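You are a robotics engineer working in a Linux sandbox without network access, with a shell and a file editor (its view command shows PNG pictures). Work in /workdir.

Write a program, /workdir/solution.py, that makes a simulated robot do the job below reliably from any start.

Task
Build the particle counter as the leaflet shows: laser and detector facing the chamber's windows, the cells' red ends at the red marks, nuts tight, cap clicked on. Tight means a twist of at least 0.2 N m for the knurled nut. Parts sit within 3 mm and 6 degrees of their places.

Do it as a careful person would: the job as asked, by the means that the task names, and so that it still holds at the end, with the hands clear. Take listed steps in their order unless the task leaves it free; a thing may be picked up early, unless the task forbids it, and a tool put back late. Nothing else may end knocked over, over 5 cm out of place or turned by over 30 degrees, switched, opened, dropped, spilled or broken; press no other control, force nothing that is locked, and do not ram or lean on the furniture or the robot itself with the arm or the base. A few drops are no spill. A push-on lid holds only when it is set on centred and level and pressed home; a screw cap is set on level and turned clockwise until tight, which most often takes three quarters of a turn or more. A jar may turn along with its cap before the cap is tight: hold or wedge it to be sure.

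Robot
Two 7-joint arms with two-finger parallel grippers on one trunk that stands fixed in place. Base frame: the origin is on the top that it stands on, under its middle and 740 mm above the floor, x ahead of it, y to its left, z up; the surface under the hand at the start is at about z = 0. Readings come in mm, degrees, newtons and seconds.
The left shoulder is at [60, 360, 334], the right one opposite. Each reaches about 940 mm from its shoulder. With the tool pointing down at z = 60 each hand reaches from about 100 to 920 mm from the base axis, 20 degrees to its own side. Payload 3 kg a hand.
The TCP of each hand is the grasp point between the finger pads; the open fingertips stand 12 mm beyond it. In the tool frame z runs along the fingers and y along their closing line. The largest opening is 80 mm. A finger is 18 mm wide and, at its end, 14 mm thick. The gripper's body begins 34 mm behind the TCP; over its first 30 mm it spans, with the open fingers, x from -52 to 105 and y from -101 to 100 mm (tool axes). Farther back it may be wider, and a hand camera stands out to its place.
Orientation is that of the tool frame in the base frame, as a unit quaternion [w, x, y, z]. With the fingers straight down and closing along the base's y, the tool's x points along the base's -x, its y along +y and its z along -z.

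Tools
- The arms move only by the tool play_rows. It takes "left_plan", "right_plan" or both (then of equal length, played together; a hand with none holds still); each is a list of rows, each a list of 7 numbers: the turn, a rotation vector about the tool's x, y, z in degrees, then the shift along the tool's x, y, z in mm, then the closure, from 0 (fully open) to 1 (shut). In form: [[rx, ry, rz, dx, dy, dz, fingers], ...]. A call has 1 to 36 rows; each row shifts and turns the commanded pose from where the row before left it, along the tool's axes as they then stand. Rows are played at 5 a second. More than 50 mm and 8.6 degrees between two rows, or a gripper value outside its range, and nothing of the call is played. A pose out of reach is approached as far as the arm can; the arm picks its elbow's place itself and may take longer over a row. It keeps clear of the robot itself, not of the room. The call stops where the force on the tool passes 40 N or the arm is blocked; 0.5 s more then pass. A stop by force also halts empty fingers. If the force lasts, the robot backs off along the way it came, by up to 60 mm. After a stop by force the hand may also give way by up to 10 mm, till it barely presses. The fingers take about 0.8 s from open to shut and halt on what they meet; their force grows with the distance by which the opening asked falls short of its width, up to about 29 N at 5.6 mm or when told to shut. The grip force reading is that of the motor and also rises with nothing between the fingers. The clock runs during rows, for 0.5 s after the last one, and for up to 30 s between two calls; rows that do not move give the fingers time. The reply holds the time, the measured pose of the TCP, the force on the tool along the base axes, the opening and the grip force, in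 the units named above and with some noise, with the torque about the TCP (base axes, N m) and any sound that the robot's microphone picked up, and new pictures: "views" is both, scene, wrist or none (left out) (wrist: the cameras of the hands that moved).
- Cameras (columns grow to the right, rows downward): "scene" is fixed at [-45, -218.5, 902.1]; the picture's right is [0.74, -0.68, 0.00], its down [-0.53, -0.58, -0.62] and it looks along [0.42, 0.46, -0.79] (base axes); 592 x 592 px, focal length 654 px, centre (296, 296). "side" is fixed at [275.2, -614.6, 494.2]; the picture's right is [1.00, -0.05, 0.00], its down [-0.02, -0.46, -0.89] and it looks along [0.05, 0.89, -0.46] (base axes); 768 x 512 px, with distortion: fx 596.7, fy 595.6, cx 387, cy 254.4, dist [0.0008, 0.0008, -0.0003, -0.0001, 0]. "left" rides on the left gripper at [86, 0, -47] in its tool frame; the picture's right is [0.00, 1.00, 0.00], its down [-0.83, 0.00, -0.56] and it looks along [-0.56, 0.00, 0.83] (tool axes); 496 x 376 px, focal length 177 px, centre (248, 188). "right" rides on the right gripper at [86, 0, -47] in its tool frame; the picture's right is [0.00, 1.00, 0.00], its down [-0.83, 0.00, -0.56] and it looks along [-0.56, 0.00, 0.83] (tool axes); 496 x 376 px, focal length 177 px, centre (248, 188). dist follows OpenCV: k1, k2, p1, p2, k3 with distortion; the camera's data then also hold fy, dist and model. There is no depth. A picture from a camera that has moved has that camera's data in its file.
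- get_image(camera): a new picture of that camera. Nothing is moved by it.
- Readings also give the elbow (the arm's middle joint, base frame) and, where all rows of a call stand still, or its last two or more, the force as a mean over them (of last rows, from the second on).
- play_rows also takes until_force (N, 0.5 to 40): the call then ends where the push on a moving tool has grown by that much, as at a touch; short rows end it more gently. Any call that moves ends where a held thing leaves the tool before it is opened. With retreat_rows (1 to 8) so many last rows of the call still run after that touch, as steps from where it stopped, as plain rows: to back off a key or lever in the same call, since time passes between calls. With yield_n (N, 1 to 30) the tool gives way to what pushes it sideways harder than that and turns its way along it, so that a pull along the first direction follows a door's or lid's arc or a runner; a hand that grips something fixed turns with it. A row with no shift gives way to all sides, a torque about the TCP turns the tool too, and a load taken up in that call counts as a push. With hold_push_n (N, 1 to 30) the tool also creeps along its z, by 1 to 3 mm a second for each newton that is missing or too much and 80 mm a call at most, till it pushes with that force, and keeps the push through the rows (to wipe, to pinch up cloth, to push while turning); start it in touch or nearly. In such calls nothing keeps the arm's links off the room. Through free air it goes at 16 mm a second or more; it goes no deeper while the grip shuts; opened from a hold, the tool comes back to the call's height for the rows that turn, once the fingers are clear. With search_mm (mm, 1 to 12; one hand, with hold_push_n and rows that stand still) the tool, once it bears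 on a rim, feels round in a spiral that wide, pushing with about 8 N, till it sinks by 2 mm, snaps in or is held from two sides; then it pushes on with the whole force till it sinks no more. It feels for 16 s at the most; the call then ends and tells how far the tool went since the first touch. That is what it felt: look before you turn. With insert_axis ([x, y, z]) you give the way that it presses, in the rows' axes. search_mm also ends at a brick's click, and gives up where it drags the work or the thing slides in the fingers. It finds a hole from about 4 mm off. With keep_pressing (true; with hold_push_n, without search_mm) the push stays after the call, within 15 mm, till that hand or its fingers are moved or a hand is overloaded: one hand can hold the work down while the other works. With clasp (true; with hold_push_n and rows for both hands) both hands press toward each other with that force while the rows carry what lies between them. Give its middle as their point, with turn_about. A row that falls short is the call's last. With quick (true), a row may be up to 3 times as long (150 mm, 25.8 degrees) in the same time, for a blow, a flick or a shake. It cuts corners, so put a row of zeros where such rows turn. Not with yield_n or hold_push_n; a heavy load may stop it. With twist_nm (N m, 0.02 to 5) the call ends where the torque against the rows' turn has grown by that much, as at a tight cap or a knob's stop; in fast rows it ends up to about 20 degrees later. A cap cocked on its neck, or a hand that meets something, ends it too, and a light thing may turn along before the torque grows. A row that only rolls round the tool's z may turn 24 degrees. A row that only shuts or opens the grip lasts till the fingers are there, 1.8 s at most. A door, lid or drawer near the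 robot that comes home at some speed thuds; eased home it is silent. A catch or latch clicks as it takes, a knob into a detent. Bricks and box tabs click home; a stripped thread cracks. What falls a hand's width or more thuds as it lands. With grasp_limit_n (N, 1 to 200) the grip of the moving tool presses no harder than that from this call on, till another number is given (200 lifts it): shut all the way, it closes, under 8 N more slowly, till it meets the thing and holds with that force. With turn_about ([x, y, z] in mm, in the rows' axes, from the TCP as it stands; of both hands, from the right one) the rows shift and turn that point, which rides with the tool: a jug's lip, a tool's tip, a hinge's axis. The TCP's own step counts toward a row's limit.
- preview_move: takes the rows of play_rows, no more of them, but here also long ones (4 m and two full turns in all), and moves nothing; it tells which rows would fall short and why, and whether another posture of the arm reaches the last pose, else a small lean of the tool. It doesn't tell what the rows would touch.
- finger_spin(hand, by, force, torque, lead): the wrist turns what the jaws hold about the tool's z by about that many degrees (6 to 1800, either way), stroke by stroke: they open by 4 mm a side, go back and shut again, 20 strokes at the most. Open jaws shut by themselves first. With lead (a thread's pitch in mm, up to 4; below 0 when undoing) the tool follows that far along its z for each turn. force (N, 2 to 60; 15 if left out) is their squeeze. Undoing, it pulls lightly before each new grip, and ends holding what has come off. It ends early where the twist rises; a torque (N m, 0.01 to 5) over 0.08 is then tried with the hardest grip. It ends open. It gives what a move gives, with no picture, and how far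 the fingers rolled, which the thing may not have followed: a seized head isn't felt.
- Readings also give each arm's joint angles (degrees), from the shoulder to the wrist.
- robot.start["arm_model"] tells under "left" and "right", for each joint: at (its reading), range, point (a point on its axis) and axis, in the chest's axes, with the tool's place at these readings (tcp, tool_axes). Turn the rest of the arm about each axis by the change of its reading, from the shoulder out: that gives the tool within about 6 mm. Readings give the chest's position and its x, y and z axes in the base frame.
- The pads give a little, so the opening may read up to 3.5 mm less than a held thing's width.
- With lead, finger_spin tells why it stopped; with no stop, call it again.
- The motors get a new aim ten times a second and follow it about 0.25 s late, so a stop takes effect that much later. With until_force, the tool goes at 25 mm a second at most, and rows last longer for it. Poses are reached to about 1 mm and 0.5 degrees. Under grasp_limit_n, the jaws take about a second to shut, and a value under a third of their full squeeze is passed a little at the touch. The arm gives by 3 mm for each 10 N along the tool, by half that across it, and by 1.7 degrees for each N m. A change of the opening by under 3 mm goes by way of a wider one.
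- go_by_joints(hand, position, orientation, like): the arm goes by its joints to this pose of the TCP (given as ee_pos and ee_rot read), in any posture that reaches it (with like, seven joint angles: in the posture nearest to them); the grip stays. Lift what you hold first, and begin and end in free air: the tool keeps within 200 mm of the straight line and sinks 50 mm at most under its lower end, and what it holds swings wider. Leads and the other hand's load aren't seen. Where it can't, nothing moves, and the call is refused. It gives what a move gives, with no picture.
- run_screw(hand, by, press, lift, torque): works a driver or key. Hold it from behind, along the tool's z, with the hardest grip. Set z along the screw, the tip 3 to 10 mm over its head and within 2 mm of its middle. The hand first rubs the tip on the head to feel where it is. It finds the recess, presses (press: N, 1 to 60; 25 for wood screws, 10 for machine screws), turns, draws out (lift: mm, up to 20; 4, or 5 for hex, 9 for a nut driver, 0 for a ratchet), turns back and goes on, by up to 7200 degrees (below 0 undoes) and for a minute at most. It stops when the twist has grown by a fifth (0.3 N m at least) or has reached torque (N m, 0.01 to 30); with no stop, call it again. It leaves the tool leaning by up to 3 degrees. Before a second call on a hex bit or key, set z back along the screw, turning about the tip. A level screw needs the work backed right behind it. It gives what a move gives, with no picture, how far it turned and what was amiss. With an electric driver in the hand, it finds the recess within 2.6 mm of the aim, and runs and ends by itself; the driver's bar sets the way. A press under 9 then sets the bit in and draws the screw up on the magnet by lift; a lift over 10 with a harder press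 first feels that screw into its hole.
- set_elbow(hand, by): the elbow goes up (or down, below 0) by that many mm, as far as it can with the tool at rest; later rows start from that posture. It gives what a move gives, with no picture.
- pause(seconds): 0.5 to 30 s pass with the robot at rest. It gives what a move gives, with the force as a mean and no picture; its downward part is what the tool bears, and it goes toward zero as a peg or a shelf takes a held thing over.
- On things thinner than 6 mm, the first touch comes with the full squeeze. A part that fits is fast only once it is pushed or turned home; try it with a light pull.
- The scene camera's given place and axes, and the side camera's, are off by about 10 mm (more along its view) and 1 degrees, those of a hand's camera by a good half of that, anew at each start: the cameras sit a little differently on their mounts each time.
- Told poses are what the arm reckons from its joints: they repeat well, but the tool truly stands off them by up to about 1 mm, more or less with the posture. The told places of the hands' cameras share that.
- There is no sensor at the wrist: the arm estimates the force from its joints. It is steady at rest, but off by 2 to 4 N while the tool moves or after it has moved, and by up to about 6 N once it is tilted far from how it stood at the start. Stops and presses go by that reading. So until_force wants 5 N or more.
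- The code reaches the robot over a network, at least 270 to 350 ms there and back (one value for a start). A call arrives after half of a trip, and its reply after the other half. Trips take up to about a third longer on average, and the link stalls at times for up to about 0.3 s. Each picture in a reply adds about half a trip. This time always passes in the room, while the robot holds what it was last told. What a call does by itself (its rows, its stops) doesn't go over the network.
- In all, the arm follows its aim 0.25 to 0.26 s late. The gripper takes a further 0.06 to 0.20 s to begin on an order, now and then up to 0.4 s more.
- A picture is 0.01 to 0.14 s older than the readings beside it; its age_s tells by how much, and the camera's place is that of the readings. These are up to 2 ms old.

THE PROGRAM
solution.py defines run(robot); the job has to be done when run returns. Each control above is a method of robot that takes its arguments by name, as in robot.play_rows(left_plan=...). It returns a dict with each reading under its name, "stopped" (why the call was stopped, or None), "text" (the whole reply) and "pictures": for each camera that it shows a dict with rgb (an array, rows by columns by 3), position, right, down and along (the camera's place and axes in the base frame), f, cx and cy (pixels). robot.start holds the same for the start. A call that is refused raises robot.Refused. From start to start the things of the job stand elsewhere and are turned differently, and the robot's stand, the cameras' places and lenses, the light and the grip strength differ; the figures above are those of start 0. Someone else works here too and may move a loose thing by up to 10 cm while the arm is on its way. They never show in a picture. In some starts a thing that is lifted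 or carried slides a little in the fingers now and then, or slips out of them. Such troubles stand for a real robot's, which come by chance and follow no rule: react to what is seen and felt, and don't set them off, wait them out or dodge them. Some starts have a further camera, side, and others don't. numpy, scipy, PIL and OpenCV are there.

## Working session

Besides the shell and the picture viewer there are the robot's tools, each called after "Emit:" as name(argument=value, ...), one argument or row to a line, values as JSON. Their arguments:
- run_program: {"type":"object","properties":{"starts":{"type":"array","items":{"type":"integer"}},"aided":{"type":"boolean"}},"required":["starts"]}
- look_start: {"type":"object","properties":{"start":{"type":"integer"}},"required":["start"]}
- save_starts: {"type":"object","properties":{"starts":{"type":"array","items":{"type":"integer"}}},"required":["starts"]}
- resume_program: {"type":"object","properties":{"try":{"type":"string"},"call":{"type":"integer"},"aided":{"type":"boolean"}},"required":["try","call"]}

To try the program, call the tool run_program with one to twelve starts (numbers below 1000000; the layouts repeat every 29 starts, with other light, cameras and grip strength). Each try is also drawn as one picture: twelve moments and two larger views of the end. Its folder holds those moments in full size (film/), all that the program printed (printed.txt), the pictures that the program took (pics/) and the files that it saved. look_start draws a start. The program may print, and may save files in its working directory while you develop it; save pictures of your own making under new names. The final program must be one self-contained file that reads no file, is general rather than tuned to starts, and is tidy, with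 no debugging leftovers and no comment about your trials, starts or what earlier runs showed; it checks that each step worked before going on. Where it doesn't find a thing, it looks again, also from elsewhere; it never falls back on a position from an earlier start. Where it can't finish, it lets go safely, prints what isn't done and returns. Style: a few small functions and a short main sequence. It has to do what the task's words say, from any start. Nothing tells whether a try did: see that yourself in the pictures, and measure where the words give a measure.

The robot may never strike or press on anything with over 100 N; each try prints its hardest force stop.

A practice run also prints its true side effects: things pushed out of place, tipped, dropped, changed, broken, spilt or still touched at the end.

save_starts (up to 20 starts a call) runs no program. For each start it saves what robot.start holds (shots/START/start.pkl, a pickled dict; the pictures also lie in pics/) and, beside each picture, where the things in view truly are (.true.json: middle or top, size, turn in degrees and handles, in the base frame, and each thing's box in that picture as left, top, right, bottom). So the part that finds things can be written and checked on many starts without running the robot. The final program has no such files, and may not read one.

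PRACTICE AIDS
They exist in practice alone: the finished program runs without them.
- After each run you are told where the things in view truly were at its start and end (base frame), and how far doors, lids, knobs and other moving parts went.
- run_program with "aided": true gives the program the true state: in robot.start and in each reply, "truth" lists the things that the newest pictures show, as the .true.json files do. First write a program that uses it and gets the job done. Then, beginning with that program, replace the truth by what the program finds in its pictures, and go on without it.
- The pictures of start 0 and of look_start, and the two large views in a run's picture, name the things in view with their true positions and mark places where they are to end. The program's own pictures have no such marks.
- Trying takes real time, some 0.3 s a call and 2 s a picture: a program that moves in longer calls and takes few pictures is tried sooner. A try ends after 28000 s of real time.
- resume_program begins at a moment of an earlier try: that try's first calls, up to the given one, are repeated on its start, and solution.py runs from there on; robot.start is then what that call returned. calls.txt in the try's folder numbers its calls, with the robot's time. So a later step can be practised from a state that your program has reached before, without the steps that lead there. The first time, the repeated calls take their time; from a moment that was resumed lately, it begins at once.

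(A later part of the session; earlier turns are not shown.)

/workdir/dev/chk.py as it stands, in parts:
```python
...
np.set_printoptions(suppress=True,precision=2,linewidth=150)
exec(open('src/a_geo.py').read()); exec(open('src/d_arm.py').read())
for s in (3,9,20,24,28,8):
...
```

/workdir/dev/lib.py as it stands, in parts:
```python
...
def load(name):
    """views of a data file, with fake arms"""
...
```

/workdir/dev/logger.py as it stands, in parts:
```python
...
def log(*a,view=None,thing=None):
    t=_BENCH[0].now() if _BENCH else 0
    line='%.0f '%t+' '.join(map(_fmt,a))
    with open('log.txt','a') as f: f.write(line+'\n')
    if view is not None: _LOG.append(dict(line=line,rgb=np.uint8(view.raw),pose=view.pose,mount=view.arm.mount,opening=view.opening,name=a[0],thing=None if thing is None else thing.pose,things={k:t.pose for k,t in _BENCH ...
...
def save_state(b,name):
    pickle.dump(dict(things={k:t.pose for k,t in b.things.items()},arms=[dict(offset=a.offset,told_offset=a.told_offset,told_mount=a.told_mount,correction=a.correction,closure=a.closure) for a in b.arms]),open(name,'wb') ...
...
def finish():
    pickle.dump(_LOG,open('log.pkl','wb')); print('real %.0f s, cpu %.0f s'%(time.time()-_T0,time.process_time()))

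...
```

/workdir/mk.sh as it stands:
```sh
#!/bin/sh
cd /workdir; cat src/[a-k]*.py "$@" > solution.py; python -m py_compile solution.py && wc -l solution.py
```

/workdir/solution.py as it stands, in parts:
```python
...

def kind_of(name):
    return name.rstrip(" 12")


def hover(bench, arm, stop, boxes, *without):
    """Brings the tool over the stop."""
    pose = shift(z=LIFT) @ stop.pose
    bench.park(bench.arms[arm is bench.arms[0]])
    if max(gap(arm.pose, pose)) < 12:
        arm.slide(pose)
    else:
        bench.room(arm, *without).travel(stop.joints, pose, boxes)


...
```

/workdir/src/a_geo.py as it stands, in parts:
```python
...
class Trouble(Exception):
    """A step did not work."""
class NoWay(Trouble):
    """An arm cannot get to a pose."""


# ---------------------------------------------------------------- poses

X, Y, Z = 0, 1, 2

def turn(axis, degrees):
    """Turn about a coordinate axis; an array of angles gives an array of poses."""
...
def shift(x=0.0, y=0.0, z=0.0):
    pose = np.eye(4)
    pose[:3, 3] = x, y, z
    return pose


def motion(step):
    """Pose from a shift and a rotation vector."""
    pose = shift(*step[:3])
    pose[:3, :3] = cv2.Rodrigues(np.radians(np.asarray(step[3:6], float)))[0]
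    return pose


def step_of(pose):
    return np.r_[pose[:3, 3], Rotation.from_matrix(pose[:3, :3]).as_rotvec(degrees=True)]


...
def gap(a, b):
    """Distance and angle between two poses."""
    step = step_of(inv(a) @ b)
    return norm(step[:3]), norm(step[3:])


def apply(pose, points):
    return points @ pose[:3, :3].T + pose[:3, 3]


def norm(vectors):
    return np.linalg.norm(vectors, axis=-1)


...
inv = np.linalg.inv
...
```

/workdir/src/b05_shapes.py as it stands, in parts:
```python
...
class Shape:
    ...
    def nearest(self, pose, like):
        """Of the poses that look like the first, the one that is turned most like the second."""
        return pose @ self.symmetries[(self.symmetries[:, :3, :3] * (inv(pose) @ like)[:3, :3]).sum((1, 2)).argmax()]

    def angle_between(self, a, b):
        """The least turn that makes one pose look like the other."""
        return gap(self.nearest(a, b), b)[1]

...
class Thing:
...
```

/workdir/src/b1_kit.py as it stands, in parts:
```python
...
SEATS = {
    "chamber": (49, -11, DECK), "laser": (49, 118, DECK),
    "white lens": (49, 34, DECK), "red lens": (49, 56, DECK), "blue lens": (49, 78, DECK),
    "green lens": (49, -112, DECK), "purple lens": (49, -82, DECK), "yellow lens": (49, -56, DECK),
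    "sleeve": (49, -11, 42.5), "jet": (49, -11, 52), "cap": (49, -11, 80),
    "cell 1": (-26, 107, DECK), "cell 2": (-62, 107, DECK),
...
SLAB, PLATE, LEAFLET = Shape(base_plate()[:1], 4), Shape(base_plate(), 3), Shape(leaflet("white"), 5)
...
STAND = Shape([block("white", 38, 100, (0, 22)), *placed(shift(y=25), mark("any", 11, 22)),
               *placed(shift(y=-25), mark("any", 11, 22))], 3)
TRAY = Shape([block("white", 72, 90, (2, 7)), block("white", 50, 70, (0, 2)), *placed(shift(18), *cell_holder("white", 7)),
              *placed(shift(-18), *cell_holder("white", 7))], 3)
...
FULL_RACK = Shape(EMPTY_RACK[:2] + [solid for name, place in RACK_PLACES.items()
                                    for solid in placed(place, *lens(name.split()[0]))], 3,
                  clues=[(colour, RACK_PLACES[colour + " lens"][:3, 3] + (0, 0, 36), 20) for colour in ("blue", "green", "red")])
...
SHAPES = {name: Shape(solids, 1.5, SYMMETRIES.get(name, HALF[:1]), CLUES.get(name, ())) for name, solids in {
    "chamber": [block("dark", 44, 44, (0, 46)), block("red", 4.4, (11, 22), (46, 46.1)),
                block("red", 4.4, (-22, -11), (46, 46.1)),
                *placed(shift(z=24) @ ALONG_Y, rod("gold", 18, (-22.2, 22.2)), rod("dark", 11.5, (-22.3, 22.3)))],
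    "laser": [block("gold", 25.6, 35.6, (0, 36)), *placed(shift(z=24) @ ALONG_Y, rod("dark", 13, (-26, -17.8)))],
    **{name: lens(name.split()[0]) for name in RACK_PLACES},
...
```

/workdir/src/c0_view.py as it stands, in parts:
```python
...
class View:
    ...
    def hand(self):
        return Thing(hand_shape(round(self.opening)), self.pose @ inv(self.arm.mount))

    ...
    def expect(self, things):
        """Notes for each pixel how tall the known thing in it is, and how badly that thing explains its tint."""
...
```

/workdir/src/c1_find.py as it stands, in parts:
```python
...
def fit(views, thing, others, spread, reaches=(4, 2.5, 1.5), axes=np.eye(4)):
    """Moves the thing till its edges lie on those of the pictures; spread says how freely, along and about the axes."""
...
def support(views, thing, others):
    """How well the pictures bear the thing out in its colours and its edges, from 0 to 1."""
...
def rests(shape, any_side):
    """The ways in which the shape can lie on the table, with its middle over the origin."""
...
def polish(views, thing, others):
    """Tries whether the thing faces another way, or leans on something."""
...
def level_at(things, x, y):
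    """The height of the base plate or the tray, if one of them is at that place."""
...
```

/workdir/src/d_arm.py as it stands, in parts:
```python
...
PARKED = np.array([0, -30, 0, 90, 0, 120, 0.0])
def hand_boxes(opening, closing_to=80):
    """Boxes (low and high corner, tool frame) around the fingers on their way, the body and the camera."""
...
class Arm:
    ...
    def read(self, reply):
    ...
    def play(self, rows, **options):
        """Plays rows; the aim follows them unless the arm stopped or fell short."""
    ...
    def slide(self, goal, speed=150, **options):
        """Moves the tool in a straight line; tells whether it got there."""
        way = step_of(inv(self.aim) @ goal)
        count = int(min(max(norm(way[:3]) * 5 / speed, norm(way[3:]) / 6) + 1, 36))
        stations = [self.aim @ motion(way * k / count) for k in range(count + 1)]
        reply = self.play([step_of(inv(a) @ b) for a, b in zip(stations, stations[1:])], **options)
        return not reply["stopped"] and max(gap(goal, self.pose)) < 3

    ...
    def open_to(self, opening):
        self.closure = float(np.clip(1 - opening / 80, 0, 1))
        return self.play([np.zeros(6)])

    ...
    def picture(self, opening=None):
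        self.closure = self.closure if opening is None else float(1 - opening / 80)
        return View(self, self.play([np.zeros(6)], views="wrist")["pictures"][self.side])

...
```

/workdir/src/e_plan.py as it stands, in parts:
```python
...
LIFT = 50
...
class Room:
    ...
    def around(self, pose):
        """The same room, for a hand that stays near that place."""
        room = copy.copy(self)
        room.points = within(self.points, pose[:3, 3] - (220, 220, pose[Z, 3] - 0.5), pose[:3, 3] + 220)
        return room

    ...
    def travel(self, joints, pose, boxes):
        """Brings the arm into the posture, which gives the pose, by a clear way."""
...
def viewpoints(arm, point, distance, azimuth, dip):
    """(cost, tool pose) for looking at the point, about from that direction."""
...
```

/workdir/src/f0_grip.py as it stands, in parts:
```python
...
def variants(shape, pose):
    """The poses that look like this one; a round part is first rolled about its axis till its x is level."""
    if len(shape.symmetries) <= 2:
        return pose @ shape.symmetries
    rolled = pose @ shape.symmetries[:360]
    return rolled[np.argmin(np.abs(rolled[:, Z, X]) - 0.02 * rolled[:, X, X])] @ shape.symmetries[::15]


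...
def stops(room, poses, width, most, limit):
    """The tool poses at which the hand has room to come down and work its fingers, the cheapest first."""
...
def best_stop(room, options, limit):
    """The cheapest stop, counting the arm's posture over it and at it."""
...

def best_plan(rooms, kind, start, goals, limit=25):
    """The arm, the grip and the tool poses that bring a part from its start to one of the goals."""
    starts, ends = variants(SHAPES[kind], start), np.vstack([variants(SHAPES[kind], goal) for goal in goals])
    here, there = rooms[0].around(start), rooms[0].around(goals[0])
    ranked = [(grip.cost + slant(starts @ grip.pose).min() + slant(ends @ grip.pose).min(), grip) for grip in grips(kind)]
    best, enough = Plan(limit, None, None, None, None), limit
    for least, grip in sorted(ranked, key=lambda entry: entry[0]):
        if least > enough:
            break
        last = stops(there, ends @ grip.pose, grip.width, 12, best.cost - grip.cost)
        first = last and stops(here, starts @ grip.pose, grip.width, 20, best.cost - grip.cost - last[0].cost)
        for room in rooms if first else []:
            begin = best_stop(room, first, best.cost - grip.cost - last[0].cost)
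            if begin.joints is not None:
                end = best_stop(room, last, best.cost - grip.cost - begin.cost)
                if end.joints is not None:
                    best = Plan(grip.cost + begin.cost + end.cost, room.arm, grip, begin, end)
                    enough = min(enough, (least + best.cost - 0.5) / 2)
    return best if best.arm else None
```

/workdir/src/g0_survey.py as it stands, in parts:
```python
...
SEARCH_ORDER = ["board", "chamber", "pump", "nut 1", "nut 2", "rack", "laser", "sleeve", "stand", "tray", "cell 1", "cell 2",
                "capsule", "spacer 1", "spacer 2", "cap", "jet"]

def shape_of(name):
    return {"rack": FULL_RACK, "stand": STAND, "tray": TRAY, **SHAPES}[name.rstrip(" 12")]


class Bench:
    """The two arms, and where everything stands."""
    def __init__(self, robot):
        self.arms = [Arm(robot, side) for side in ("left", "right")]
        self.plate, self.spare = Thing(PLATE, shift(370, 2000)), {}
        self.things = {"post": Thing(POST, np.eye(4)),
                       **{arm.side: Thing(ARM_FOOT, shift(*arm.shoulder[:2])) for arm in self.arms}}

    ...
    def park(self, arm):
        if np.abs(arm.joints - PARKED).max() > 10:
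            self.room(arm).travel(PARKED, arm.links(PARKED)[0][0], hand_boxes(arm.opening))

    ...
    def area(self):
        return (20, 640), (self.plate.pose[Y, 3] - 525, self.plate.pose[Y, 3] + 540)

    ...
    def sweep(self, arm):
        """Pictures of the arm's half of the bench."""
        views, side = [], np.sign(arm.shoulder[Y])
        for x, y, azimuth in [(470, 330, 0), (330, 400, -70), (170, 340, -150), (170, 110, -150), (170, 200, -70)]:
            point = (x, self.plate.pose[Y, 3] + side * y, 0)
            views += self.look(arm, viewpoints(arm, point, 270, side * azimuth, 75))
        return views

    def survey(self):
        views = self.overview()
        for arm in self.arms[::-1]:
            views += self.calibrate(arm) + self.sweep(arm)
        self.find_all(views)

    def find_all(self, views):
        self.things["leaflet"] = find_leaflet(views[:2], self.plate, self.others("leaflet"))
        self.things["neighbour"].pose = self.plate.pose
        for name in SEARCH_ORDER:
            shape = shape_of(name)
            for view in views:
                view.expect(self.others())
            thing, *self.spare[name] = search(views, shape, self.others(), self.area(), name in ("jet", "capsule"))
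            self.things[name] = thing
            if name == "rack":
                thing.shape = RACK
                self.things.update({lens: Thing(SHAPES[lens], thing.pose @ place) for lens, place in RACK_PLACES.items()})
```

```bash
cd /workdir; python - <<'E'
s=open('src/a_geo.py').read()
s=s.replace('''    """An arm cannot get to a pose."""
''','''    """An arm cannot get to a pose."""


class Lost(Trouble):
    """A part is not where it was thought to be."""
''')
open('src/a_geo.py','w').write(s)

s=open('src/f0_grip.py').read()
s=s.replace('''def best_plan(rooms''','''def all_variants(kind, poses):
    return np.vstack([variants(SHAPES[kind], pose) for pose in poses])


def best_plan(rooms''').replace("starts, ends = variants(SHAPES[kind], start), np.vstack([variants(SHAPES[kind], goal) for goal in goals])","starts, ends = all_variants(kind, [start]), all_variants(kind, goals)")
open('src/f0_grip.py','w').write(s)

s=open('src/g0_survey.py').read()
s=s.replace('''def shape_of(name):
    return {"rack": FULL_RACK, "stand": STAND, "tray": TRAY, **SHAPES}[name.rstrip(" 12")]
''','''def kind_of(name):
    return name.rstrip(" 12")


def shape_of(name):
    return {"rack": FULL_RACK, "stand": STAND, "tray": TRAY, **SHAPES}[kind_of(name)]


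def square(point, reach):
    return [(value - reach, value + reach) for value in point[:2]]
''')
s=s.replace("self.plate, self.spare = Thing(PLATE, shift(370, 2000)), {}","self.plate = Thing(PLATE, shift(370, 2000))")
s=s.replace('''        self.find_all(views)
''','''        self.find_all(views)
        for name in SEARCH_ORDER:
            thing = self.things[name]
            log(name, "surveyed", thing.score, thing.middle, thing.pose[Z, Z])
            if name in SEATS and (thing.score < 0.4 or thing.pose[Z, Z] < 0.99):
                self.locate(name)
''')
s=s.replace('''            thing, *self.spare[name] = search(views, shape, self.others(), self.area(), name in ("jet", "capsule"))
''','''            thing = search(views, shape, self.others(), self.area(), name in ("jet", "capsule"))[0]
''')
s=s.rstrip('\n')+'''

    def views_of(self, point, distance):
        """Pictures of a place from three sides."""
        views = []
        for arm in sorted(self.arms, key=lambda arm: norm(arm.shoulder - point) - 150 * (np.abs(arm.joints - PARKED).max() > 10)):
            for azimuth in (0, 100, -100) if len(views) < 2 else ():
                views += self.look(arm, viewpoints(arm, point, distance, azimuth, 56))
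        return views

    def search(self, name, views, area):
        for view in views:
            view.expect(self.others(name))
        return search(views, self.things[name].shape, self.others(name), area) if views else []

    def leads(self, name):
        """Where a part may be: at its last place, near that, or anywhere."""
        point = self.things[name].middle
        yield point
        yield from [thing.middle for thing in self.search(name, self.views_of(point, 280), square(point, 160))[:2]]
        views = self.views_of(self.plate.middle, 250) + self.sweep(self.arms[0]) + self.sweep(self.arms[1])
        yield from [thing.middle for thing in self.search(name, views, self.area())[:4]]

    def locate(self, name):
        """Finds a part anew, however it lies, and measures it from close by."""
        for point in self.leads(name):
            views = self.views_of(point, 170)
            for found in self.search(name, views, square(point, 45))[:1]:
                for view in views: log(name, "located", found.score, found.middle, found.pose[Z, :3], view=view, thing=found)
                if found.score > 0.3:
                    self.things[name].pose = found.pose
                    return
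        raise Trouble("the %s was not found" % name)

    def seat(self, name):
        return self.plate.pose @ shift(*SEATS[name])

    def free_spots(self, name):
        """Places on the table with room all round, the handiest first."""
        x, y = np.meshgrid(np.arange(230, 560, 20), np.arange(*self.area()[1], 20))
        places = np.c_[x.ravel(), y.ravel()]
        taken = np.vstack([apply(thing.pose, thing.shape.points) for thing in self.others(name)])
        room = cKDTree(taken[taken[:, Z] < 150, :2]).query(places)[0] - self.things[name].shape.radius
        cost = (norm(places - self.things[name].middle[:2]) + norm(places - self.plate.middle[:2])) / 8 - np.minimum(room, 70)
        found = []
        for place in places[room > 25][np.argsort(cost[room > 25])]:
            if len(found) < 4 and all(norm(place - other) > 100 for other in found):
                found.append(place)
        return [shift(*place) for place in found]


'''
open('src/g0_survey.py','w').write(s)
E
cat > src/h_do.py <<'E'
# ---------------------------------------------------------------- handling

STILL = np.zeros(6)


def confirm(bench, name, view):
    """Measures a part anew where it is thought to be."""
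    thing, others = bench.things[name], bench.others(name)
    view.expect(others)
    found = polish([view], thing, others)
    log(name, "seen", found.score, step_of(inv(thing.pose) @ thing.shape.nearest(found.pose, thing.pose)), view=view, thing=found)
    if found.score < 0.3:
        raise Lost(name)
    thing.pose = thing.shape.nearest(found.pose, thing.pose)


class Hold:
    """A part in a hand."""

    def __init__(self, bench, name, plan):
        self.bench, self.name, self.thing = bench, name, bench.things[name]
        self.arm, self.width, self.pose = plan.arm, plan.grip.width, inv(plan.grip.pose)

    def hover(self, stop, boxes, *without):
        """Brings the tool over the stop."""
        arm, pose = self.arm, shift(z=LIFT) @ stop.pose
        try:
            self.bench.park(self.bench.arms[arm is self.bench.arms[0]])
            if max(gap(arm.pose, pose)) > 12 or not arm.slide(pose):
                self.bench.room(arm, *without).travel(stop.joints, pose, boxes)
        except NoWay:
            arm.barred.append(stop.pose)
            raise

    def check(self):
        """Follows the part while the fingers show that it is between them."""
        self.thing.pose = self.arm.pose @ self.pose
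        if not -4 < self.arm.opening - self.width < 2.5:
            log(self.name, "not in the hand", self.arm.opening - self.width)
            raise Lost(self.name)

    def take(self, stop):
        """Grips the part and lifts it; tells whether it lay close enough to where the grip was planned for."""
        arm, before = self.arm, self.thing.pose
        self.hover(stop, hand_boxes(arm.opening))
        confirm(self.bench, self.name, arm.picture(stop.opening))
        grasp = self.thing.pose @ inv(before) @ stop.pose
        if max(np.divide(gap(grasp, stop.pose), (3, 5))) > 1:
            return False
        arrived = arm.slide(grasp, 25, until_force=10)
        log(self.name, arm.side, "down", arm.reply["stopped"], step_of(inv(grasp) @ arm.pose), "slant", grasp[Z, Z])
        if not arrived:
            arm.barred.append(stop.pose)
            raise Lost(self.name)
        arm.open_to(0)
        self.pose = motion(step_of(inv(arm.pose) @ grasp) * (1, 0, 1, 0, 1, 0)) @ self.pose
        log(self.name, "shut", arm.opening - self.width, step_of(inv(grasp) @ arm.pose), arm.force)
        self.check()
        self.look()
        arm.slide(shift(z=LIFT) @ grasp, 60)
        log(self.name, "lifted", arm.reply["stopped"], arm.opening - self.width)
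        self.check()
        return True

    def look(self):
        """Sees whether the part has slid in the fingers; gives the picture."""
        view, others = self.arm.picture(), self.bench.others(self.name)
        view.expect(others)
        tool = view.pose @ inv(self.arm.mount)
        tries = [Thing(self.thing.shape, tool @ shift(*down * -tool[Z, :3]) @ turn(Y, tilt) @ self.pose)
                 for down, tilt in itertools.product((0, 4, 8), (0, -10, 10))]
        for thing in tries:
            fit([view], thing, others, (3, 0.2, 3, 0.2, 8, 0.2), (4, 2.5, 1.5), tool)
            thing.score = support([view], thing, others)
        found = max(tries, key=lambda thing: thing.score)
        middle = shift(*apply(self.pose, self.thing.shape.middle))
        slid = step_of(inv(middle) @ inv(tool) @ found.pose @ inv(self.pose) @ middle)
        still = support([view], Thing(self.thing.shape, tool @ self.pose), others)
        log(self.name, "in hand", still, tries[0].score, found.score, slid, view=view, thing=found)
        if found.score > still + 0.1 and (norm(slid[:3]) > 2 or norm(slid[3:]) > 3):
            self.pose = inv(tool) @ found.pose
            log(self.name, "SLID")
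        return view

    def bring(self, goals):
        """Carries the part over the best of the goals; gives the stop and the goal."""
        room = self.bench.room(self.arm, self.name)
        poses = all_variants(kind_of(self.name), goals) @ inv(self.pose)
        stop = best_stop(room, stops(room.around(goals[0]), poses, self.width, 12, 25), 25)
        if stop.joints is None:
            raise NoWay("the %s cannot be set down as it is held" % self.name)
        body = apply(self.pose, self.thing.shape.corners)
        try:
            self.hover(stop, np.vstack([hand_boxes(self.width), [[body.min(0), body.max(0)]]]), self.name)
        finally:
            self.check()
        return stop, stop.pose @ self.pose

    def lower(self, goal):
        """Lowers the part till it bears on something; gives how far it is then above the goal."""
        self.arm.slide(shift(z=32) @ goal @ inv(self.pose), 60)
        self.arm.slide(shift(z=-5) @ goal @ inv(self.pose), 15, until_force=8)
        self.check()
        log(self.name, "lowered", self.arm.reply["stopped"], (self.thing.pose - goal)[:3, 3], self.arm.force, heard(self.arm))
        return self.thing.pose[Z, 3] - goal[Z, 3]

    def press(self, goal, force, **options):
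        """Pushes the part down; gives how far it is then above the goal."""
        self.arm.play([STILL] * 10, hold_push_n=force, insert_axis=(-self.arm.pose[Z, :3]).tolist(), **options)
        self.arm.aim = self.arm.pose
        self.check()
        log(self.name, "pressed", self.arm.reply["stopped"], (self.thing.pose - goal)[:3, 3], self.arm.force, heard(self.arm))
        return self.thing.pose[Z, 3] - goal[Z, 3]

    def release(self, stop, goal):
        self.arm.open_to(stop.opening)
        self.arm.slide(shift(z=LIFT) @ self.arm.pose, 80)
        self.thing.pose = goal
        confirm(self.bench, self.name, self.arm.picture())

    def set_down(self, goals):
        """Puts the part on the table."""
        stop, goal = self.bring(goals)
        self.look()
        self.lower(goal)
        self.release(stop, goal)

    def insert(self):
        """Puts the part into its seat."""
        for _ in range(3):
            stop, goal = self.bring([self.bench.seat(self.name)])
            view, plate = self.look(), Thing(PLATE, self.bench.plate.pose)
            self.check()
            fit([view], plate, self.bench.others("plate"), (1, 1, 1, 0.1, 0.1, 0.2), (2.5, 1.5))
            seen = plate.pose @ inv(self.bench.plate.pose) @ goal
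            log(self.name, "seat", (seen - goal)[:3, 3], "slant", stop.pose[Z, Z])
            aim = shift(*(seen - goal)[:2, 3]) @ goal
            if self.lower(aim) < 2 or self.press(aim, 12, search_mm=5) < 5:
                return self.release(stop, goal)
            self.arm.slide(shift(z=LIFT) @ stop.pose, 40)
        raise NoWay("the %s does not go into its seat" % self.name)


def take(bench, name, goals):
    """Picks the part with a grip that suits one of the goals; None if there is no such grip."""
    for _ in range(6):
        plan = best_plan([bench.room(arm, name) for arm in bench.arms], kind_of(name), bench.things[name].pose, goals)
        if plan is None:
            log(name, "no plan")
            return None
        log(name, "plan", plan.arm.side, plan.grip.cost, plan.start.cost, plan.end.cost)
        hold = Hold(bench, name, plan)
        with contextlib.suppress(NoWay):
            if hold.take(plan.start):
                return hold
    raise Trouble("the %s cannot be gripped" % name)


def parking(bench, name):
    """Lists of poses on free spots of the table, the upright ones first."""
    ways = rests(bench.things[name].shape, True)
    return [spot @ ways[ways[:, Z, Z].round() == upright] for upright in (1, 0, -1) for spot in bench.free_spots(name)
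            if (ways[:, Z, Z].round() == upright).any()]


def move_aside(bench, name):
    """Sets a part on a free spot, upright if possible; tells whether it could be gripped for that."""
    for goals in parking(bench, name):
        hold = take(bench, name, goals)
        if hold:
            hold.set_down(goals)
            return True
    return False


def let_go(bench):
    """Sets down whatever a hand holds, and takes the hands out of the low room."""
    for arm in bench.arms:
        if arm.closure == 1 and arm.opening > 5:
            arm.slide(shift(z=15 - arm.pose[Z, 3]) @ arm.pose, 25, until_force=8)
        if arm.closure == 1:
            arm.open_to(arm.opening + 6)
        if arm.pose[Z, 3] < 90:
            arm.slide(shift(z=90 - arm.pose[Z, 3]) @ arm.pose, 60)


def persist(bench, step, name):
    """Repeats a step till it tells that it is done, and finds the parts that get lost on the way."""
    for _ in range(8):
        try:
            if step(bench, name):
                return
        except Lost as lost:
            log(name, "LOST", lost)
            let_go(bench)
            bench.locate(*lost.args)
    raise Trouble("the %s does not get to its place" % name)


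def clear_away(bench, name):
    """Takes a part off the base plate, if it stands there."""
    return level_at([bench.plate], *bench.things[name].middle[:2]) == 0 or not move_aside(bench, name)


def is_seated(bench, name):
    thing, seat = bench.things[name], bench.seat(name)
    return norm(thing.middle - apply(seat, thing.shape.middle)) < 2.5 and thing.shape.angle_between(thing.pose, seat) < 5


def install(bench, name):
    """Brings a part to its seat, by way of a free spot if need be; tells whether it is seen there."""
    if is_seated(bench, name):
        return True
    hold = take(bench, name, [bench.seat(name)])
    if hold:
        hold.insert()
        if not is_seated(bench, name):
            raise Lost(name)
        return True
    loose = sorted(list(SEATS)[list(SEATS).index(name):], key=lambda other: norm(bench.things[other].middle - bench.things[name].middle))
    if not any(move_aside(bench, other) for other in loose[:3]):
        raise Trouble("the %s cannot be gripped" % name)
    return False


E
cat >> dev/logger.py <<'E'
def heard(arm):
    extra=[l for l in arm.reply['text'].split('\n') if not l.startswith(('t:','left_','right_','chest'))]
    with open('log.txt','a') as f:
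        for l in extra:
            if l.strip(): f.write('      > '+l[:260]+'\n')
    return ''
E
cat > dev/main1.py <<'E'
def run(robot):
    b=Bench(robot)
    try:
        b.survey(); save_state(b,'survey.pkl'); log('surveyed')
        for name in SEATS: persist(b,clear_away,name)
        for name in list(SEATS)[:18]:
            try:
                persist(b,install,name); robot.pause(seconds=0.5)
                save_state(b,name.replace(' ','')+'.pkl')
            except Trouble as e: log(name,'TROUBLE',e); print(name,e); let_go(b)
    except Exception: traceback.print_exc()
    finally: finish()
E
./mk.sh dev/logger.py dev/main1.py; python - <<'E'
import pickle
st=pickle.load(open('/workdir/shots/9/start.pkl','rb')); print([k for k in st])
E
tail -5 runs/013_start9/calls.txt | cut -c1-400
```

```text
1572 solution.py
['stopped', 'text', 't', 'left_ee_pos', 'left_ee_rot', 'left_wrist_force', 'left_torque', 'left_grip_width', 'left_grip_force', 'left_joint angles', 'left_elbow', 'right_ee_pos', 'right_ee_rot', 'right_wrist_force', 'right_torque', 'right_grip_width', 'right_grip_force', 'right_joint angles', 'right_elbow', 'chest position', 'chest axes', 'pictures', 'arm_model']
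251 576.6 s play_rows
252 580.0 s play_rows
253 581.4 s play_rows
254 583.1 s play_rows
255 584.2 s play_rows
```

Emit:
run_program(
  starts=[9,0,13],
)

```text
start 9: the program ran to its end; ended at 109 s after 50 calls; force stops 0; side effects: none; picture: runs/016_start9/film.png
truly, at the start (base frame, mm): focusing lens middle [338.0, 403.0, 31.0], turned -91.0 degrees; aperture plate middle [336.0, 349.0, 31.0], turned -91.0 degrees; shaping lens middle [335.0, 295.0, 31.0], turned -91.0 degrees; beam stop middle [338.0, 430.0, 31.0], turned -91.0 degrees; collecting lens middle [336.0, 322.0, 31.0], turned -91.0 degrees; detector plate middle [337.0, 376.0, 31.0], turned -91.0 degrees; laser module middle [121.0, 163.0, 18.0], turned 77.0 degrees; scattering chamber middle [228.0, 331.0, 23.0], turned -116.0 degrees; sheath sleeve middle [474.0, 95.0, 12.0], turned -27.0 degrees; sample jet middle [255.0, 269.0, 20.0], turned -166.0 degrees; exhaust capsule middle [199.0, -57.0, 28.0], turned -146.0 degrees; air pump middle [551.0, -196.0, 22.0], turned 37.0 degrees; battery cell middle [146.0, -242.0, 9.0], turned 109.0 degrees; battery cell middle [252.0, -129.0, 9.0], turned -131.0 degrees; spacer sleeve middle [150.0, 50.0, 7.0], turned -29.0 degrees; spacer sleeve middle [109.0, 55.0, 7.0], turned -40.0 degrees
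truly, at the end (base frame, mm): focusing lens middle [338.0, 403.0, 31.0], turned -91.0 degrees; aperture plate middle [336.0, 349.0, 31.0], turned -91.0 degrees; shaping lens middle [335.0, 295.0, 31.0], turned -91.0 degrees; beam stop middle [338.0, 430.0, 31.0], turned -91.0 degrees; collecting lens middle [336.0, 322.0, 31.0], turned -91.0 degrees; detector plate middle [337.0, 376.0, 31.0], turned -91.0 degrees; laser module middle [121.0, 163.0, 18.0], turned 77.0 degrees; scattering chamber middle [228.0, 331.0, 23.0], turned -116.0 degrees; sheath sleeve middle [474.0, 95.0, 12.0], turned -27.0 degrees; sample jet middle [255.0, 269.0, 20.0], turned -166.0 degrees; exhaust capsule middle [199.0, -57.0, 28.0], turned -146.0 degrees; air pump middle [551.0, -196.0, 22.0], turned 37.0 degrees; battery cell middle [146.0, -242.0, 9.0], turned 109.0 degrees; battery cell middle [252.0, -129.0, 9.0], turned -131.0 degrees; spacer sleeve middle [150.0, 50.0, 7.0], turned -29.0 degrees; spacer sleeve middle [109.0, 55.0, 7.0], turned -40.0 degrees
Traceback (most recent call last):
  File "solution.py", line 1564, in run
    b.survey(); save_state(b,'survey.pkl'); log('surveyed')
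    ~~~~~~~~^^
  File "solution.py", line 1222, in survey
    views += self.calibrate(arm) + self.sweep(arm)
                                   ~~~~~~~~~~^^^^^
  File "solution.py", line 1216, in sweep
    views += self.look(arm, viewpoints(arm, point, 270, side * azimuth, 75))
             ~~~~~~~~~^^^^^^^^^^^^^^^^^^^^^^^^^^^^^^^^^^^^^^^^^^^^^^^^^^^^^^
  File "solution.py", line 1179, in look
    return [arm.picture()] if self.room(arm).reach(options, hand_boxes(arm.opening)) else []
                              ~~~~~~~~~~~~~~~~~~~~^^^^^^^^^^^^^^^^^^^^^^^^^^^^^^^^^^
  File "solution.py", line 1014, in reach
    self.travel(joints, pose, boxes)
    ~~~~~~~~~~~^^^^^^^^^^^^^^^^^^^^^
  File "solution.py", line 987, in travel
    if all(self.leg(via, pose if via is joints else None) for via in way):
       ~~~^^^^^^^^^^^^^^^^^^^^^^^^^^^^^^^^^^^^^^^^^^^^^^^^^^^^^^^^^^^^^^^
  File "solution.py", line 987, in <genexpr>
    if all(self.leg(via, pose if via is joints else None) for via in way):
           ~~~~~~~~^^^^^^^^^^^^^^^^^^^^^^^^^^^^^^^^^^^^^^
  File "solution.py", line 996, in leg
    self.arm.swing(joints, self.arm.links(joints)[0][0] if pose is None else pose)
    ~~~~~~~~~~~~~~^^^^^^^^^^^^^^^^^^^^^^^^^^^^^^^^^^^^^^^^^^^^^^^^^^^^^^^^^^^^^^^^
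  File "solution.py", line 1549, in _swing
    try: _sw(self,joints,pose)
         ~~~^^^^^^^^^^^^^^^^^^
  File "solution.py", line 847, in swing
    raise Trouble("the %s arm was stopped on its way" % self.side)
<run_path>.Trouble: the left arm was stopped on its way
real 59 s, cpu 5 s

start 0: the program ran to its end; ended at 1285 s after 562 calls; force stops 0; side effects: pc strip was pushed out of place; picture: runs/016_start0/film.png
truly, at the start (base frame, mm): focusing lens middle [341.0, 579.0, 31.0], turned -82.0 degrees; aperture plate middle [349.0, 526.0, 31.0], turned -82.0 degrees; shaping lens middle [356.0, 472.0, 31.0], turned -82.0 degrees; beam stop middle [338.0, 606.0, 31.0], turned -82.0 degrees; collecting lens middle [353.0, 499.0, 31.0], turned -82.0 degrees; detector plate middle [345.0, 552.0, 31.0], turned -82.0 degrees; laser module middle [488.0, 589.0, 18.0], turned 145.0 degrees; scattering chamber middle [125.0, 551.0, 23.0], turned 26.0 degrees; sheath sleeve middle [501.0, 674.0, 12.0], turned -43.0 degrees; sample jet middle [341.0, 254.0, 28.0], turned -42.0 degrees; exhaust capsule middle [488.0, 243.0, 28.0], turned 124.0 degrees; air pump middle [567.0, -57.0, 22.0], turned -84.0 degrees; battery cell middle [275.0, 56.0, 9.0], turned 161.0 degrees; battery cell middle [294.0, -32.0, 16.0], turned 105.0 degrees; spacer sleeve middle [204.0, 249.0, 7.0], turned -121.0 degrees; spacer sleeve middle [430.0, 451.0, 7.0], turned 162.0 degrees
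truly, at the end (base frame, mm): focusing lens middle [420.0, 328.0, 29.0], turned -90.0 degrees; aperture plate middle [420.0, 306.0, 29.0], turned -90.0 degrees; shaping lens middle [420.0, 284.0, 29.0], turned 90.0 degrees; beam stop middle [420.0, 194.0, 29.0], turned -90.0 degrees; collecting lens middle [420.0, 168.0, 29.0], turned 90.0 degrees; detector plate middle [345.0, 552.0, 31.0], turned -82.0 degrees; laser module middle [420.0, 364.0, 26.0], turned -90.0 degrees; scattering chamber middle [420.0, 239.0, 31.0], turned -90.0 degrees; sheath sleeve middle [421.0, 239.0, 54.0], turned -119.0 degrees; sample jet middle [360.0, 262.0, 16.0], turned -7.0 degrees; exhaust capsule middle [327.0, 248.0, 36.0], turned 153.0 degrees; air pump middle [327.0, 290.0, 30.0], turned -90.0 degrees; battery cell middle [345.0, 357.0, 17.0], turned -90.0 degrees; battery cell middle [309.0, 358.0, 17.0], turned -90.0 degrees; spacer sleeve middle [327.0, 122.0, 15.0], turned -106.0 degrees; spacer sleeve middle [327.0, 198.0, 15.0], turned 117.0 degrees
green lens the green lens cannot be gripped
  return _methods._mean(a, axis=axis, dtype=dtype,
  ret = ret.dtype.type(ret / rcount)
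jet the jet does not get to its place
cap the cap was not found
real 1135 s, cpu 228 s

start 13: the program ran to its end; ended at 108 s after 51 calls; force stops 0; side effects: none; picture: runs/016_start13/film.png
truly, at the start (base frame, mm): focusing lens middle [333.0, 319.0, 31.0], turned -87.0 degrees; aperture plate middle [336.0, 265.0, 31.0], turned -87.0 degrees; shaping lens middle [338.0, 211.0, 31.0], turned -87.0 degrees; beam stop middle [332.0, 346.0, 31.0], turned -87.0 degrees; collecting lens middle [337.0, 238.0, 31.0], turned -87.0 degrees; detector plate middle [334.0, 292.0, 31.0], turned -87.0 degrees; laser module middle [120.0, -32.0, 18.0], turned -61.0 degrees; scattering chamber middle [449.0, 452.0, 23.0], turned 86.0 degrees; sheath sleeve middle [136.0, 36.0, 12.0], turned 156.0 degrees; sample jet middle [490.0, -22.0, 8.0], turned 91.0 degrees; exhaust capsule middle [246.0, -22.0, 28.0], turned -38.0 degrees; air pump middle [531.0, -168.0, 22.0], turned 105.0 degrees; battery cell middle [329.0, -213.0, 9.0], turned 49.0 degrees; battery cell middle [226.0, -285.0, 16.0], turned 109.0 degrees; spacer sleeve middle [258.0, 178.0, 7.0], turned -94.0 degrees; spacer sleeve middle [143.0, 125.0, 7.0], turned 56.0 degrees
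truly, at the end (base frame, mm): focusing lens middle [333.0, 319.0, 31.0], turned -87.0 degrees; aperture plate middle [336.0, 265.0, 31.0], turned -87.0 degrees; shaping lens middle [338.0, 211.0, 31.0], turned -87.0 degrees; beam stop middle [332.0, 346.0, 31.0], turned -87.0 degrees; collecting lens middle [337.0, 238.0, 31.0], turned -87.0 degrees; detector plate middle [334.0, 292.0, 31.0], turned -87.0 degrees; laser module middle [120.0, -32.0, 18.0], turned -61.0 degrees; scattering chamber middle [449.0, 452.0, 23.0], turned 86.0 degrees; sheath sleeve middle [136.0, 36.0, 12.0], turned 156.0 degrees; sample jet middle [490.0, -22.0, 8.0], turned 91.0 degrees; exhaust capsule middle [246.0, -22.0, 28.0], turned -38.0 degrees; air pump middle [531.0, -168.0, 22.0], turned 105.0 degrees; battery cell middle [329.0, -213.0, 9.0], turned 49.0 degrees; battery cell middle [226.0, -285.0, 16.0], turned 109.0 degrees; spacer sleeve middle [258.0, 178.0, 7.0], turned -94.0 degrees; spacer sleeve middle [143.0, 125.0, 7.0], turned 56.0 degrees
Traceback (most recent call last):
  File "solution.py", line 1564, in run
    b.survey(); save_state(b,'survey.pkl'); log('surveyed')
    ~~~~~~~~^^
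  File "solution.py", line 1222, in survey
    views += self.calibrate(arm) + self.sweep(arm)
                                   ~~~~~~~~~~^^^^^
  File "solution.py", line 1216, in sweep
    views += self.look(arm, viewpoints(arm, point, 270, side * azimuth, 75))
             ~~~~~~~~~^^^^^^^^^^^^^^^^^^^^^^^^^^^^^^^^^^^^^^^^^^^^^^^^^^^^^^
  File "solution.py", line 1179, in look
    return [arm.picture()] if self.room(arm).reach(options, hand_boxes(arm.opening)) else []
                              ~~~~~~~~~~~~~~~~~~~~^^^^^^^^^^^^^^^^^^^^^^^^^^^^^^^^^^
  File "solution.py", line 1014, in reach
    self.travel(joints, pose, boxes)
    ~~~~~~~~~~~^^^^^^^^^^^^^^^^^^^^^
  File "solution.py", line 987, in travel
    if all(self.leg(via, pose if via is joints else None) for via in way):
       ~~~^^^^^^^^^^^^^^^^^^^^^^^^^^^^^^^^^^^^^^^^^^^^^^^^^^^^^^^^^^^^^^^
  File "solution.py", line 987, in <genexpr>
    if all(self.leg(via, pose if via is joints else None) for via in way):
           ~~~~~~~~^^^^^^^^^^^^^^^^^^^^^^^^^^^^^^^^^^^^^^
  File "solution.py", line 996, in leg
    self.arm.swing(joints, self.arm.links(joints)[0][0] if pose is None else pose)
    ~~~~~~~~~~~~~~^^^^^^^^^^^^^^^^^^^^^^^^^^^^^^^^^^^^^^^^^^^^^^^^^^^^^^^^^^^^^^^^
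  File "solution.py", line 1549, in _swing
    try: _sw(self,joints,pose)
         ~~~^^^^^^^^^^^^^^^^^^
  File "solution.py", line 847, in swing
    raise Trouble("the %s arm was stopped on its way" % self.side)
<run_path>.Trouble: the left arm was stopped on its way
real 56 s, cpu 5 s
```

```bash
cd /workdir; tail -3 runs/016_start9/calls.txt; cat runs/016_start9/log.txt; cat runs/016_start13/log.txt; wc runs/016_start0/log.txt; grep -v located runs/016_start0/log.txt | cut -c1-200 | head -130
```

```text
48 102.7 s go_by_joints
49 103.7 s play_rows
50 108.7 s go_by_joints
  440  5679 29260 runs/016_start0/log.txt
66 refused left [0.0 -30.0 -0.0 90.0 -0.0 120.0 -0.0] [-54.0 -62.0 72.0 169.0 67.0 66.0 -43.0] [350.4 349.7 170.0] it found no way there; nothing moved  
68 refused left [-25.0 -45.0 35.0 130.0 32.0 92.0 -21.0] [-54.0 -62.0 72.0 169.0 67.0 66.0 -43.0] [350.4 349.7 170.0] it found no way there; nothing moved  
70 refused left [-36.0 -50.0 51.0 150.0 47.0 76.0 -30.0] [-54.0 -62.0 72.0 169.0 67.0 66.0 -43.0] [350.4 349.7 170.0] it found no way there; nothing moved  
70 refused left [-36.0 -50.0 51.0 150.0 47.0 76.0 -30.0] [-54.0 -62.0 72.0 169.0 67.0 66.0 -43.0] [350.4 349.7 170.0] it found no way there; nothing moved  
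72 refused left [-43.0 -53.0 60.0 160.0 55.0 68.0 -35.0] [-54.0 -62.0 72.0 169.0 67.0 66.0 -43.0] [350.4 349.7 170.0] it found no way there; nothing moved  
72 refused left [-43.0 -53.0 60.0 160.0 55.0 68.0 -35.0] [55.0 -64.0 -73.0 169.0 -68.0 68.0 43.0] [350.4 374.7 170.0] it found no way there; nothing moved  
76 refused left [5.0 -58.0 -6.0 164.0 -6.0 68.0 3.0] [55.0 -64.0 -73.0 169.0 -68.0 68.0 43.0] [350.4 374.7 170.0] it found no way there; nothing moved  
78 refused left [32.0 -63.0 -42.0 166.0 -39.0 69.0 25.0] [55.0 -64.0 -73.0 169.0 -68.0 68.0 43.0] [350.4 374.7 170.0] it found no way there; nothing moved  
78 refused left [32.0 -63.0 -42.0 166.0 -39.0 69.0 25.0] [55.0 -64.0 -73.0 169.0 -68.0 68.0 43.0] [350.4 374.7 170.0] it found no way there; nothing moved  
80 refused left [44.0 -65.0 -58.0 167.0 -55.0 70.0 35.0] [55.0 -64.0 -73.0 169.0 -68.0 68.0 43.0] [350.4 374.7 170.0] it found no way there; nothing moved  
80 refused left [44.0 -65.0 -58.0 167.0 -55.0 70.0 35.0] [-54.0 -62.0 72.0 169.0 67.0 66.0 -63.0] [350.4 349.7 170.0] it found no way there; nothing moved  
84 refused left [-4.0 -63.0 6.0 168.0 6.0 68.0 -14.0] [-54.0 -62.0 72.0 169.0 67.0 66.0 -63.0] [350.4 349.7 170.0] it found no way there; nothing moved  
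86 refused left [-32.0 -64.0 41.0 168.0 39.0 68.0 -40.0] [-54.0 -62.0 72.0 169.0 67.0 66.0 -63.0] [350.4 349.7 170.0] it found no way there; nothing moved  
86 refused left [-32.0 -64.0 41.0 168.0 39.0 68.0 -40.0] [-54.0 -62.0 72.0 169.0 67.0 66.0 -63.0] [350.4 349.7 170.0] it found no way there; nothing moved  
88 refused left [-45.0 -65.0 58.0 168.0 54.0 69.0 -53.0] [-54.0 -62.0 72.0 169.0 67.0 66.0 -63.0] [350.4 349.7 170.0] it found no way there; nothing moved  
137 board surveyed 0.58 [454.1 -103.9 6.0] 1.00
137 chamber surveyed 0.51 [124.0 549.7 23.0] 1.00
137 pump surveyed 0.63 [567.8 -57.7 21.9] 1.00
137 nut 1 surveyed 0.60 [230.2 204.6 7.1] 1.00
137 nut 2 surveyed 0.58 [137.1 172.2 7.1] 1.00
137 rack surveyed 0.54 [345.8 538.7 10.5] 1.00
137 laser surveyed 0.48 [486.9 589.8 18.0] 1.00
137 sleeve surveyed 0.49 [500.3 674.5 11.4] 1.00
137 stand surveyed 0.48 [223.2 340.6 -1.6] 0.91
137 tray surveyed 0.46 [277.2 -38.2 10.5] 1.00
137 cell 1 surveyed 0.72 [275.7 55.6 8.9] 1.00
137 cell 2 surveyed 0.65 [294.2 -33.2 15.9] 1.00
137 capsule surveyed 0.64 [487.4 242.5 27.5] 1.00
137 spacer 1 surveyed 0.62 [429.7 451.1 7.0] 1.00
137 spacer 2 surveyed 0.60 [203.4 248.6 7.0] 1.00
137 cap surveyed 0.64 [253.7 435.7 7.0] 1.00
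137 jet surveyed 0.33 [231.1 393.9 7.8] 0.00
191 surveyed
191 chamber plan left 0.01 4.30 2.04
204 chamber seen 0.39 [0.8 -0.7 -0.0 0.0 -0.0 -0.9]
207 chamber left down None [0.1 0.7 0.5 0.2 -0.0 -0.2] slant -0.87
209 chamber shut -0.10 [-0.0 0.3 0.2 -0.0 -0.2 0.1] [-0.4 1.3 2.0]
210 chamber in hand 0.30 0.39 0.39 [-0.3 -0.2 0.5 -0.0 0.5 -0.1]
212 chamber lifted None -0.10
215 refused left [37.0 67.0 -91.0 139.0 45.0 83.0 -68.0] [42.0 -30.0 0.0 90.0 0.0 120.0 -54.0] [277.6 164.3 705.5] it found no way there; nothing moved  
224 chamber in hand 0.31 0.41 0.41 [-0.2 -0.1 0.6 -0.0 0.4 -0.1]
224 chamber seat [-0.1 -0.8 -0.5] slant -0.87
      > left joints allow a turn about the tool's z of: [190.0, -200.0]
      > stopped in row 13 (left hand): the force on the tool changed by as much as was asked; the commanded pose now lies on the row's line, as far along as the tool got
229 chamber lowered stopped in row 13 (left hand): the force on the tool changed [-0.1 0.3 0.7] [-2.2 0.7 3.2] 
233 chamber seen 0.32 [-0.0 0.3 -0.0 -0.0 0.0 0.2]
233 laser plan left 0.00 0.09 0.35
243 laser seen 0.50 [-0.8 0.7 -0.0 -0.0 0.0 1.9]
246 laser left down None [-0.2 0.2 -0.8 0.2 0.2 -0.0] slant -1.00
248 laser shut 0.30 [-0.4 0.2 -0.8 0.2 0.2 -0.0] [-0.8 2.2 1.9]
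249 laser in hand 0.48 0.52 0.52 [-1.1 0.0 0.6 0.0 -0.6 -0.0]
251 laser lifted None 0.30
257 laser in hand 0.50 0.55 0.55 [0.5 -0.2 -0.2 -0.0 0.6 -0.0]
257 laser seat [0.2 0.2 0.4] slant -1.00
      > left joints allow a turn about the tool's z of: [350.0, -80.0]
      > stopped in row 11 (left hand): the force on the tool changed by as much as was asked; the commanded pose now lies on the row's line, as far along as the tool got
261 laser lowered stopped in row 11 (left hand): the force on the tool changed [0.5 0.5 7.6] [0.1 1.1 -0.1] 
      > left joints allow a turn about the tool's z of: [350.0, -80.0]
      > the left tool went since the first touch: [-0.8, 0.8, -0.1]
      > stopped in row 10 (left hand): it sank and bears again, or is held from two sides; the commanded pose is now the measured one
268 laser pressed stopped in row 10 (left hand): it sank and bears again, or i [-0.3 1.9 -0.1] [0.7 1.5 1.1] 
272 laser seen 0.52 [0.0 0.8 0.0 0.0 -0.0 -1.4]
272 white lens plan left 0.03 1.93 0.61
278 white lens seen 0.41 [-0.1 1.4 -0.0 -0.0 -0.0 0.4]
281 white lens left down None [0.5 -0.2 -0.9 0.0 -0.0 -0.1] slant -1.00
283 white lens shut -0.60 [0.5 -0.2 -0.6 -0.2 -0.0 -0.1] [-1.4 2.5 1.5]
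284 white lens in hand 0.43 0.45 0.46 [0.1 -0.2 0.2 -0.0 2.4 -0.0]
287 white lens lifted None -0.60
292 white lens in hand 0.61 0.66 0.66 [-0.6 -0.2 0.4 0.0 0.1 -0.0]
292 white lens seat [0.1 0.4 -0.1] slant -1.00
      > left joints allow a turn about the tool's z of: [180.0, -250.0]
      > stopped in row 13 (left hand): the force on the tool changed by as much as was asked; the commanded pose now lies on the row's line, as far along as the tool got
298 white lens lowered stopped in row 13 (left hand): the force on the tool changed [-0.3 -0.4 0.1] [-2.4 0.4 2.9] 
302 white lens seen 0.59 [0.3 -0.2 -0.0 0.0 0.0 -0.7]
302 red lens plan left 0.03 0.72 0.08
308 red lens seen 0.57 [0.2 0.8 -0.0 -0.0 0.0 -0.3]
311 red lens left down None [0.6 -0.2 -0.3 0.1 -0.1 -0.1] slant -1.00
312 red lens shut -0.60 [0.6 -0.2 -0.3 0.1 -0.1 -0.1] [-1.3 1.7 1.1]
313 red lens in hand 0.37 0.45 0.48 [-2.1 0.0 2.8 -0.0 -12.4 0.0]
313 red lens SLID
316 red lens lifted None -0.60
321 red lens in hand 0.34 0.52 0.52 [1.7 -0.0 -0.8 -0.0 3.6 0.0]
321 red lens SLID
321 red lens seat [-0.1 -0.0 -0.2] slant -0.98
      > left joints allow a turn about the tool's z of: [170.0, -240.0]
      > stopped in row 10 (left hand): the force on the tool changed by as much as was asked; the commanded pose now lies on the row's line, as far along as the tool got
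325 red lens lowered stopped in row 10 (left hand): the force on the tool changed [-0.3 -0.1 10.0] [-0.3 1.8 2.0] 
      > left joints allow a turn about the tool's z of: [180.0, -240.0]
      > the left tool went since the first touch: [0.2, -1.5, -11.6]
      > stopped in row 10 (left hand): it sank and bears again, or is held from two sides; the commanded pose is now the measured one
329 red lens pressed stopped in row 10 (left hand): it sank and bears again, or i [0.2 -2.4 -1.7] [0.7 2.5 4.2] 
333 red lens seen 0.55 [0.2 -0.1 -0.0 0.0 0.0 0.1]
333 blue lens plan left 0.03 0.68 0.09
339 blue lens seen 0.66 [0.2 0.6 -0.0 0.0 0.0 -1.5]
343 blue lens left down None [0.6 -0.2 -0.5 0.2 0.1 -0.0] slant -1.00
345 blue lens shut -0.40 [0.5 -0.3 -0.5 0.2 0.1 -0.0] [-1.2 -0.6 3.0]
346 blue lens in hand 0.30 0.38 0.42 [0.0 0.0 4.2 -0.0 1.9 0.0]
346 blue lens SLID
348 blue lens lifted None -0.40
353 blue lens in hand 0.29 0.32 0.51 [-1.1 -0.1 -0.7 0.0 -11.2 -0.0]
353 blue lens SLID
353 blue lens seat [0.1 0.1 0.0] slant -1.00
      > left joints allow a turn about the tool's z of: [170.0, -240.0]
      > stopped in row 10 (left hand): the force on the tool changed by as much as was asked; the commanded pose now lies on the row's line, as far along as the tool got
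357 blue lens lowered stopped in row 10 (left hand): the force on the tool changed [-0.8 -0.8 8.6] [-1.1 2.1 3.7] 
      > left joints allow a turn about the tool's z of: [170.0, -250.0]
      > the left tool went since the first touch: [-0.7, -2.6, -11.3]
      > stopped in row 10 (left hand): it sank and bears again, or is held from two sides; the commanded pose is now the measured one
363 blue lens pressed stopped in row 10 (left hand): it sank and bears again, or i [-0.3 -3.3 -2.6] [-1.4 3.0 4.0] 
367 blue lens seen 0.63 [-0.0 0.1 -0.0 0.0 -0.0 0.5]
367 green lens plan left 0.03 0.34 0.07
373 green lens seen 0.55 [0.5 1.0 -0.0 0.0 0.0 -179.7]
373 green lens plan left 0.03 1.04 0.13
380 green lens seen 0.52 [0.3 -1.2 -0.0 0.0 0.0 -179.6]
380 green lens plan left 0.03 1.03 0.41
386 green lens seen 0.56 [-0.0 -1.2 -0.0 -0.0 -0.0 179.9]
386 green lens plan left 0.03 1.04 0.13
393 green lens seen 0.53 [-0.0 -0.5 -0.0 -0.0 -0.0 177.1]
393 green lens plan left 0.03 1.11 0.42
400 green lens seen 0.55 [0.6 -0.2 0.0 0.0 0.0 -177.6]
400 green lens plan left 0.03 1.06 0.14
407 green lens seen 0.53 [0.4 -0.7 -0.0 0.0 0.0 -179.5]
407 green lens TROUBLE the green lens cannot be gripped
407 purple lens plan left 0.03 1.30 0.42
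411 purple lens seen 0.53 [-0.1 1.4 -0.0 -0.0 -0.0 0.1]
414 purple lens left down None [0.4 0.4 -0.4 0.2 0.1 0.0] slant -1.00
416 purple lens shut -0.60 [0.4 0.4 -0.5 0.2 0.1 0.0] [0.7 1.0 1.6]
417 purple lens in hand 0.51 0.54 0.54 [-0.5 -0.1 0.4 -0.0 2.4 0.0]
419 purple lens lifted None -0.60
427 purple lens in hand 0.65 0.69 0.70 [-1.0 -0.0 0.5 -0.1 0.4 0.0]cat: runs/016_start9/log.txt: No such file or directory
cat: runs/016_start13/log.txt: No such file or directory
```

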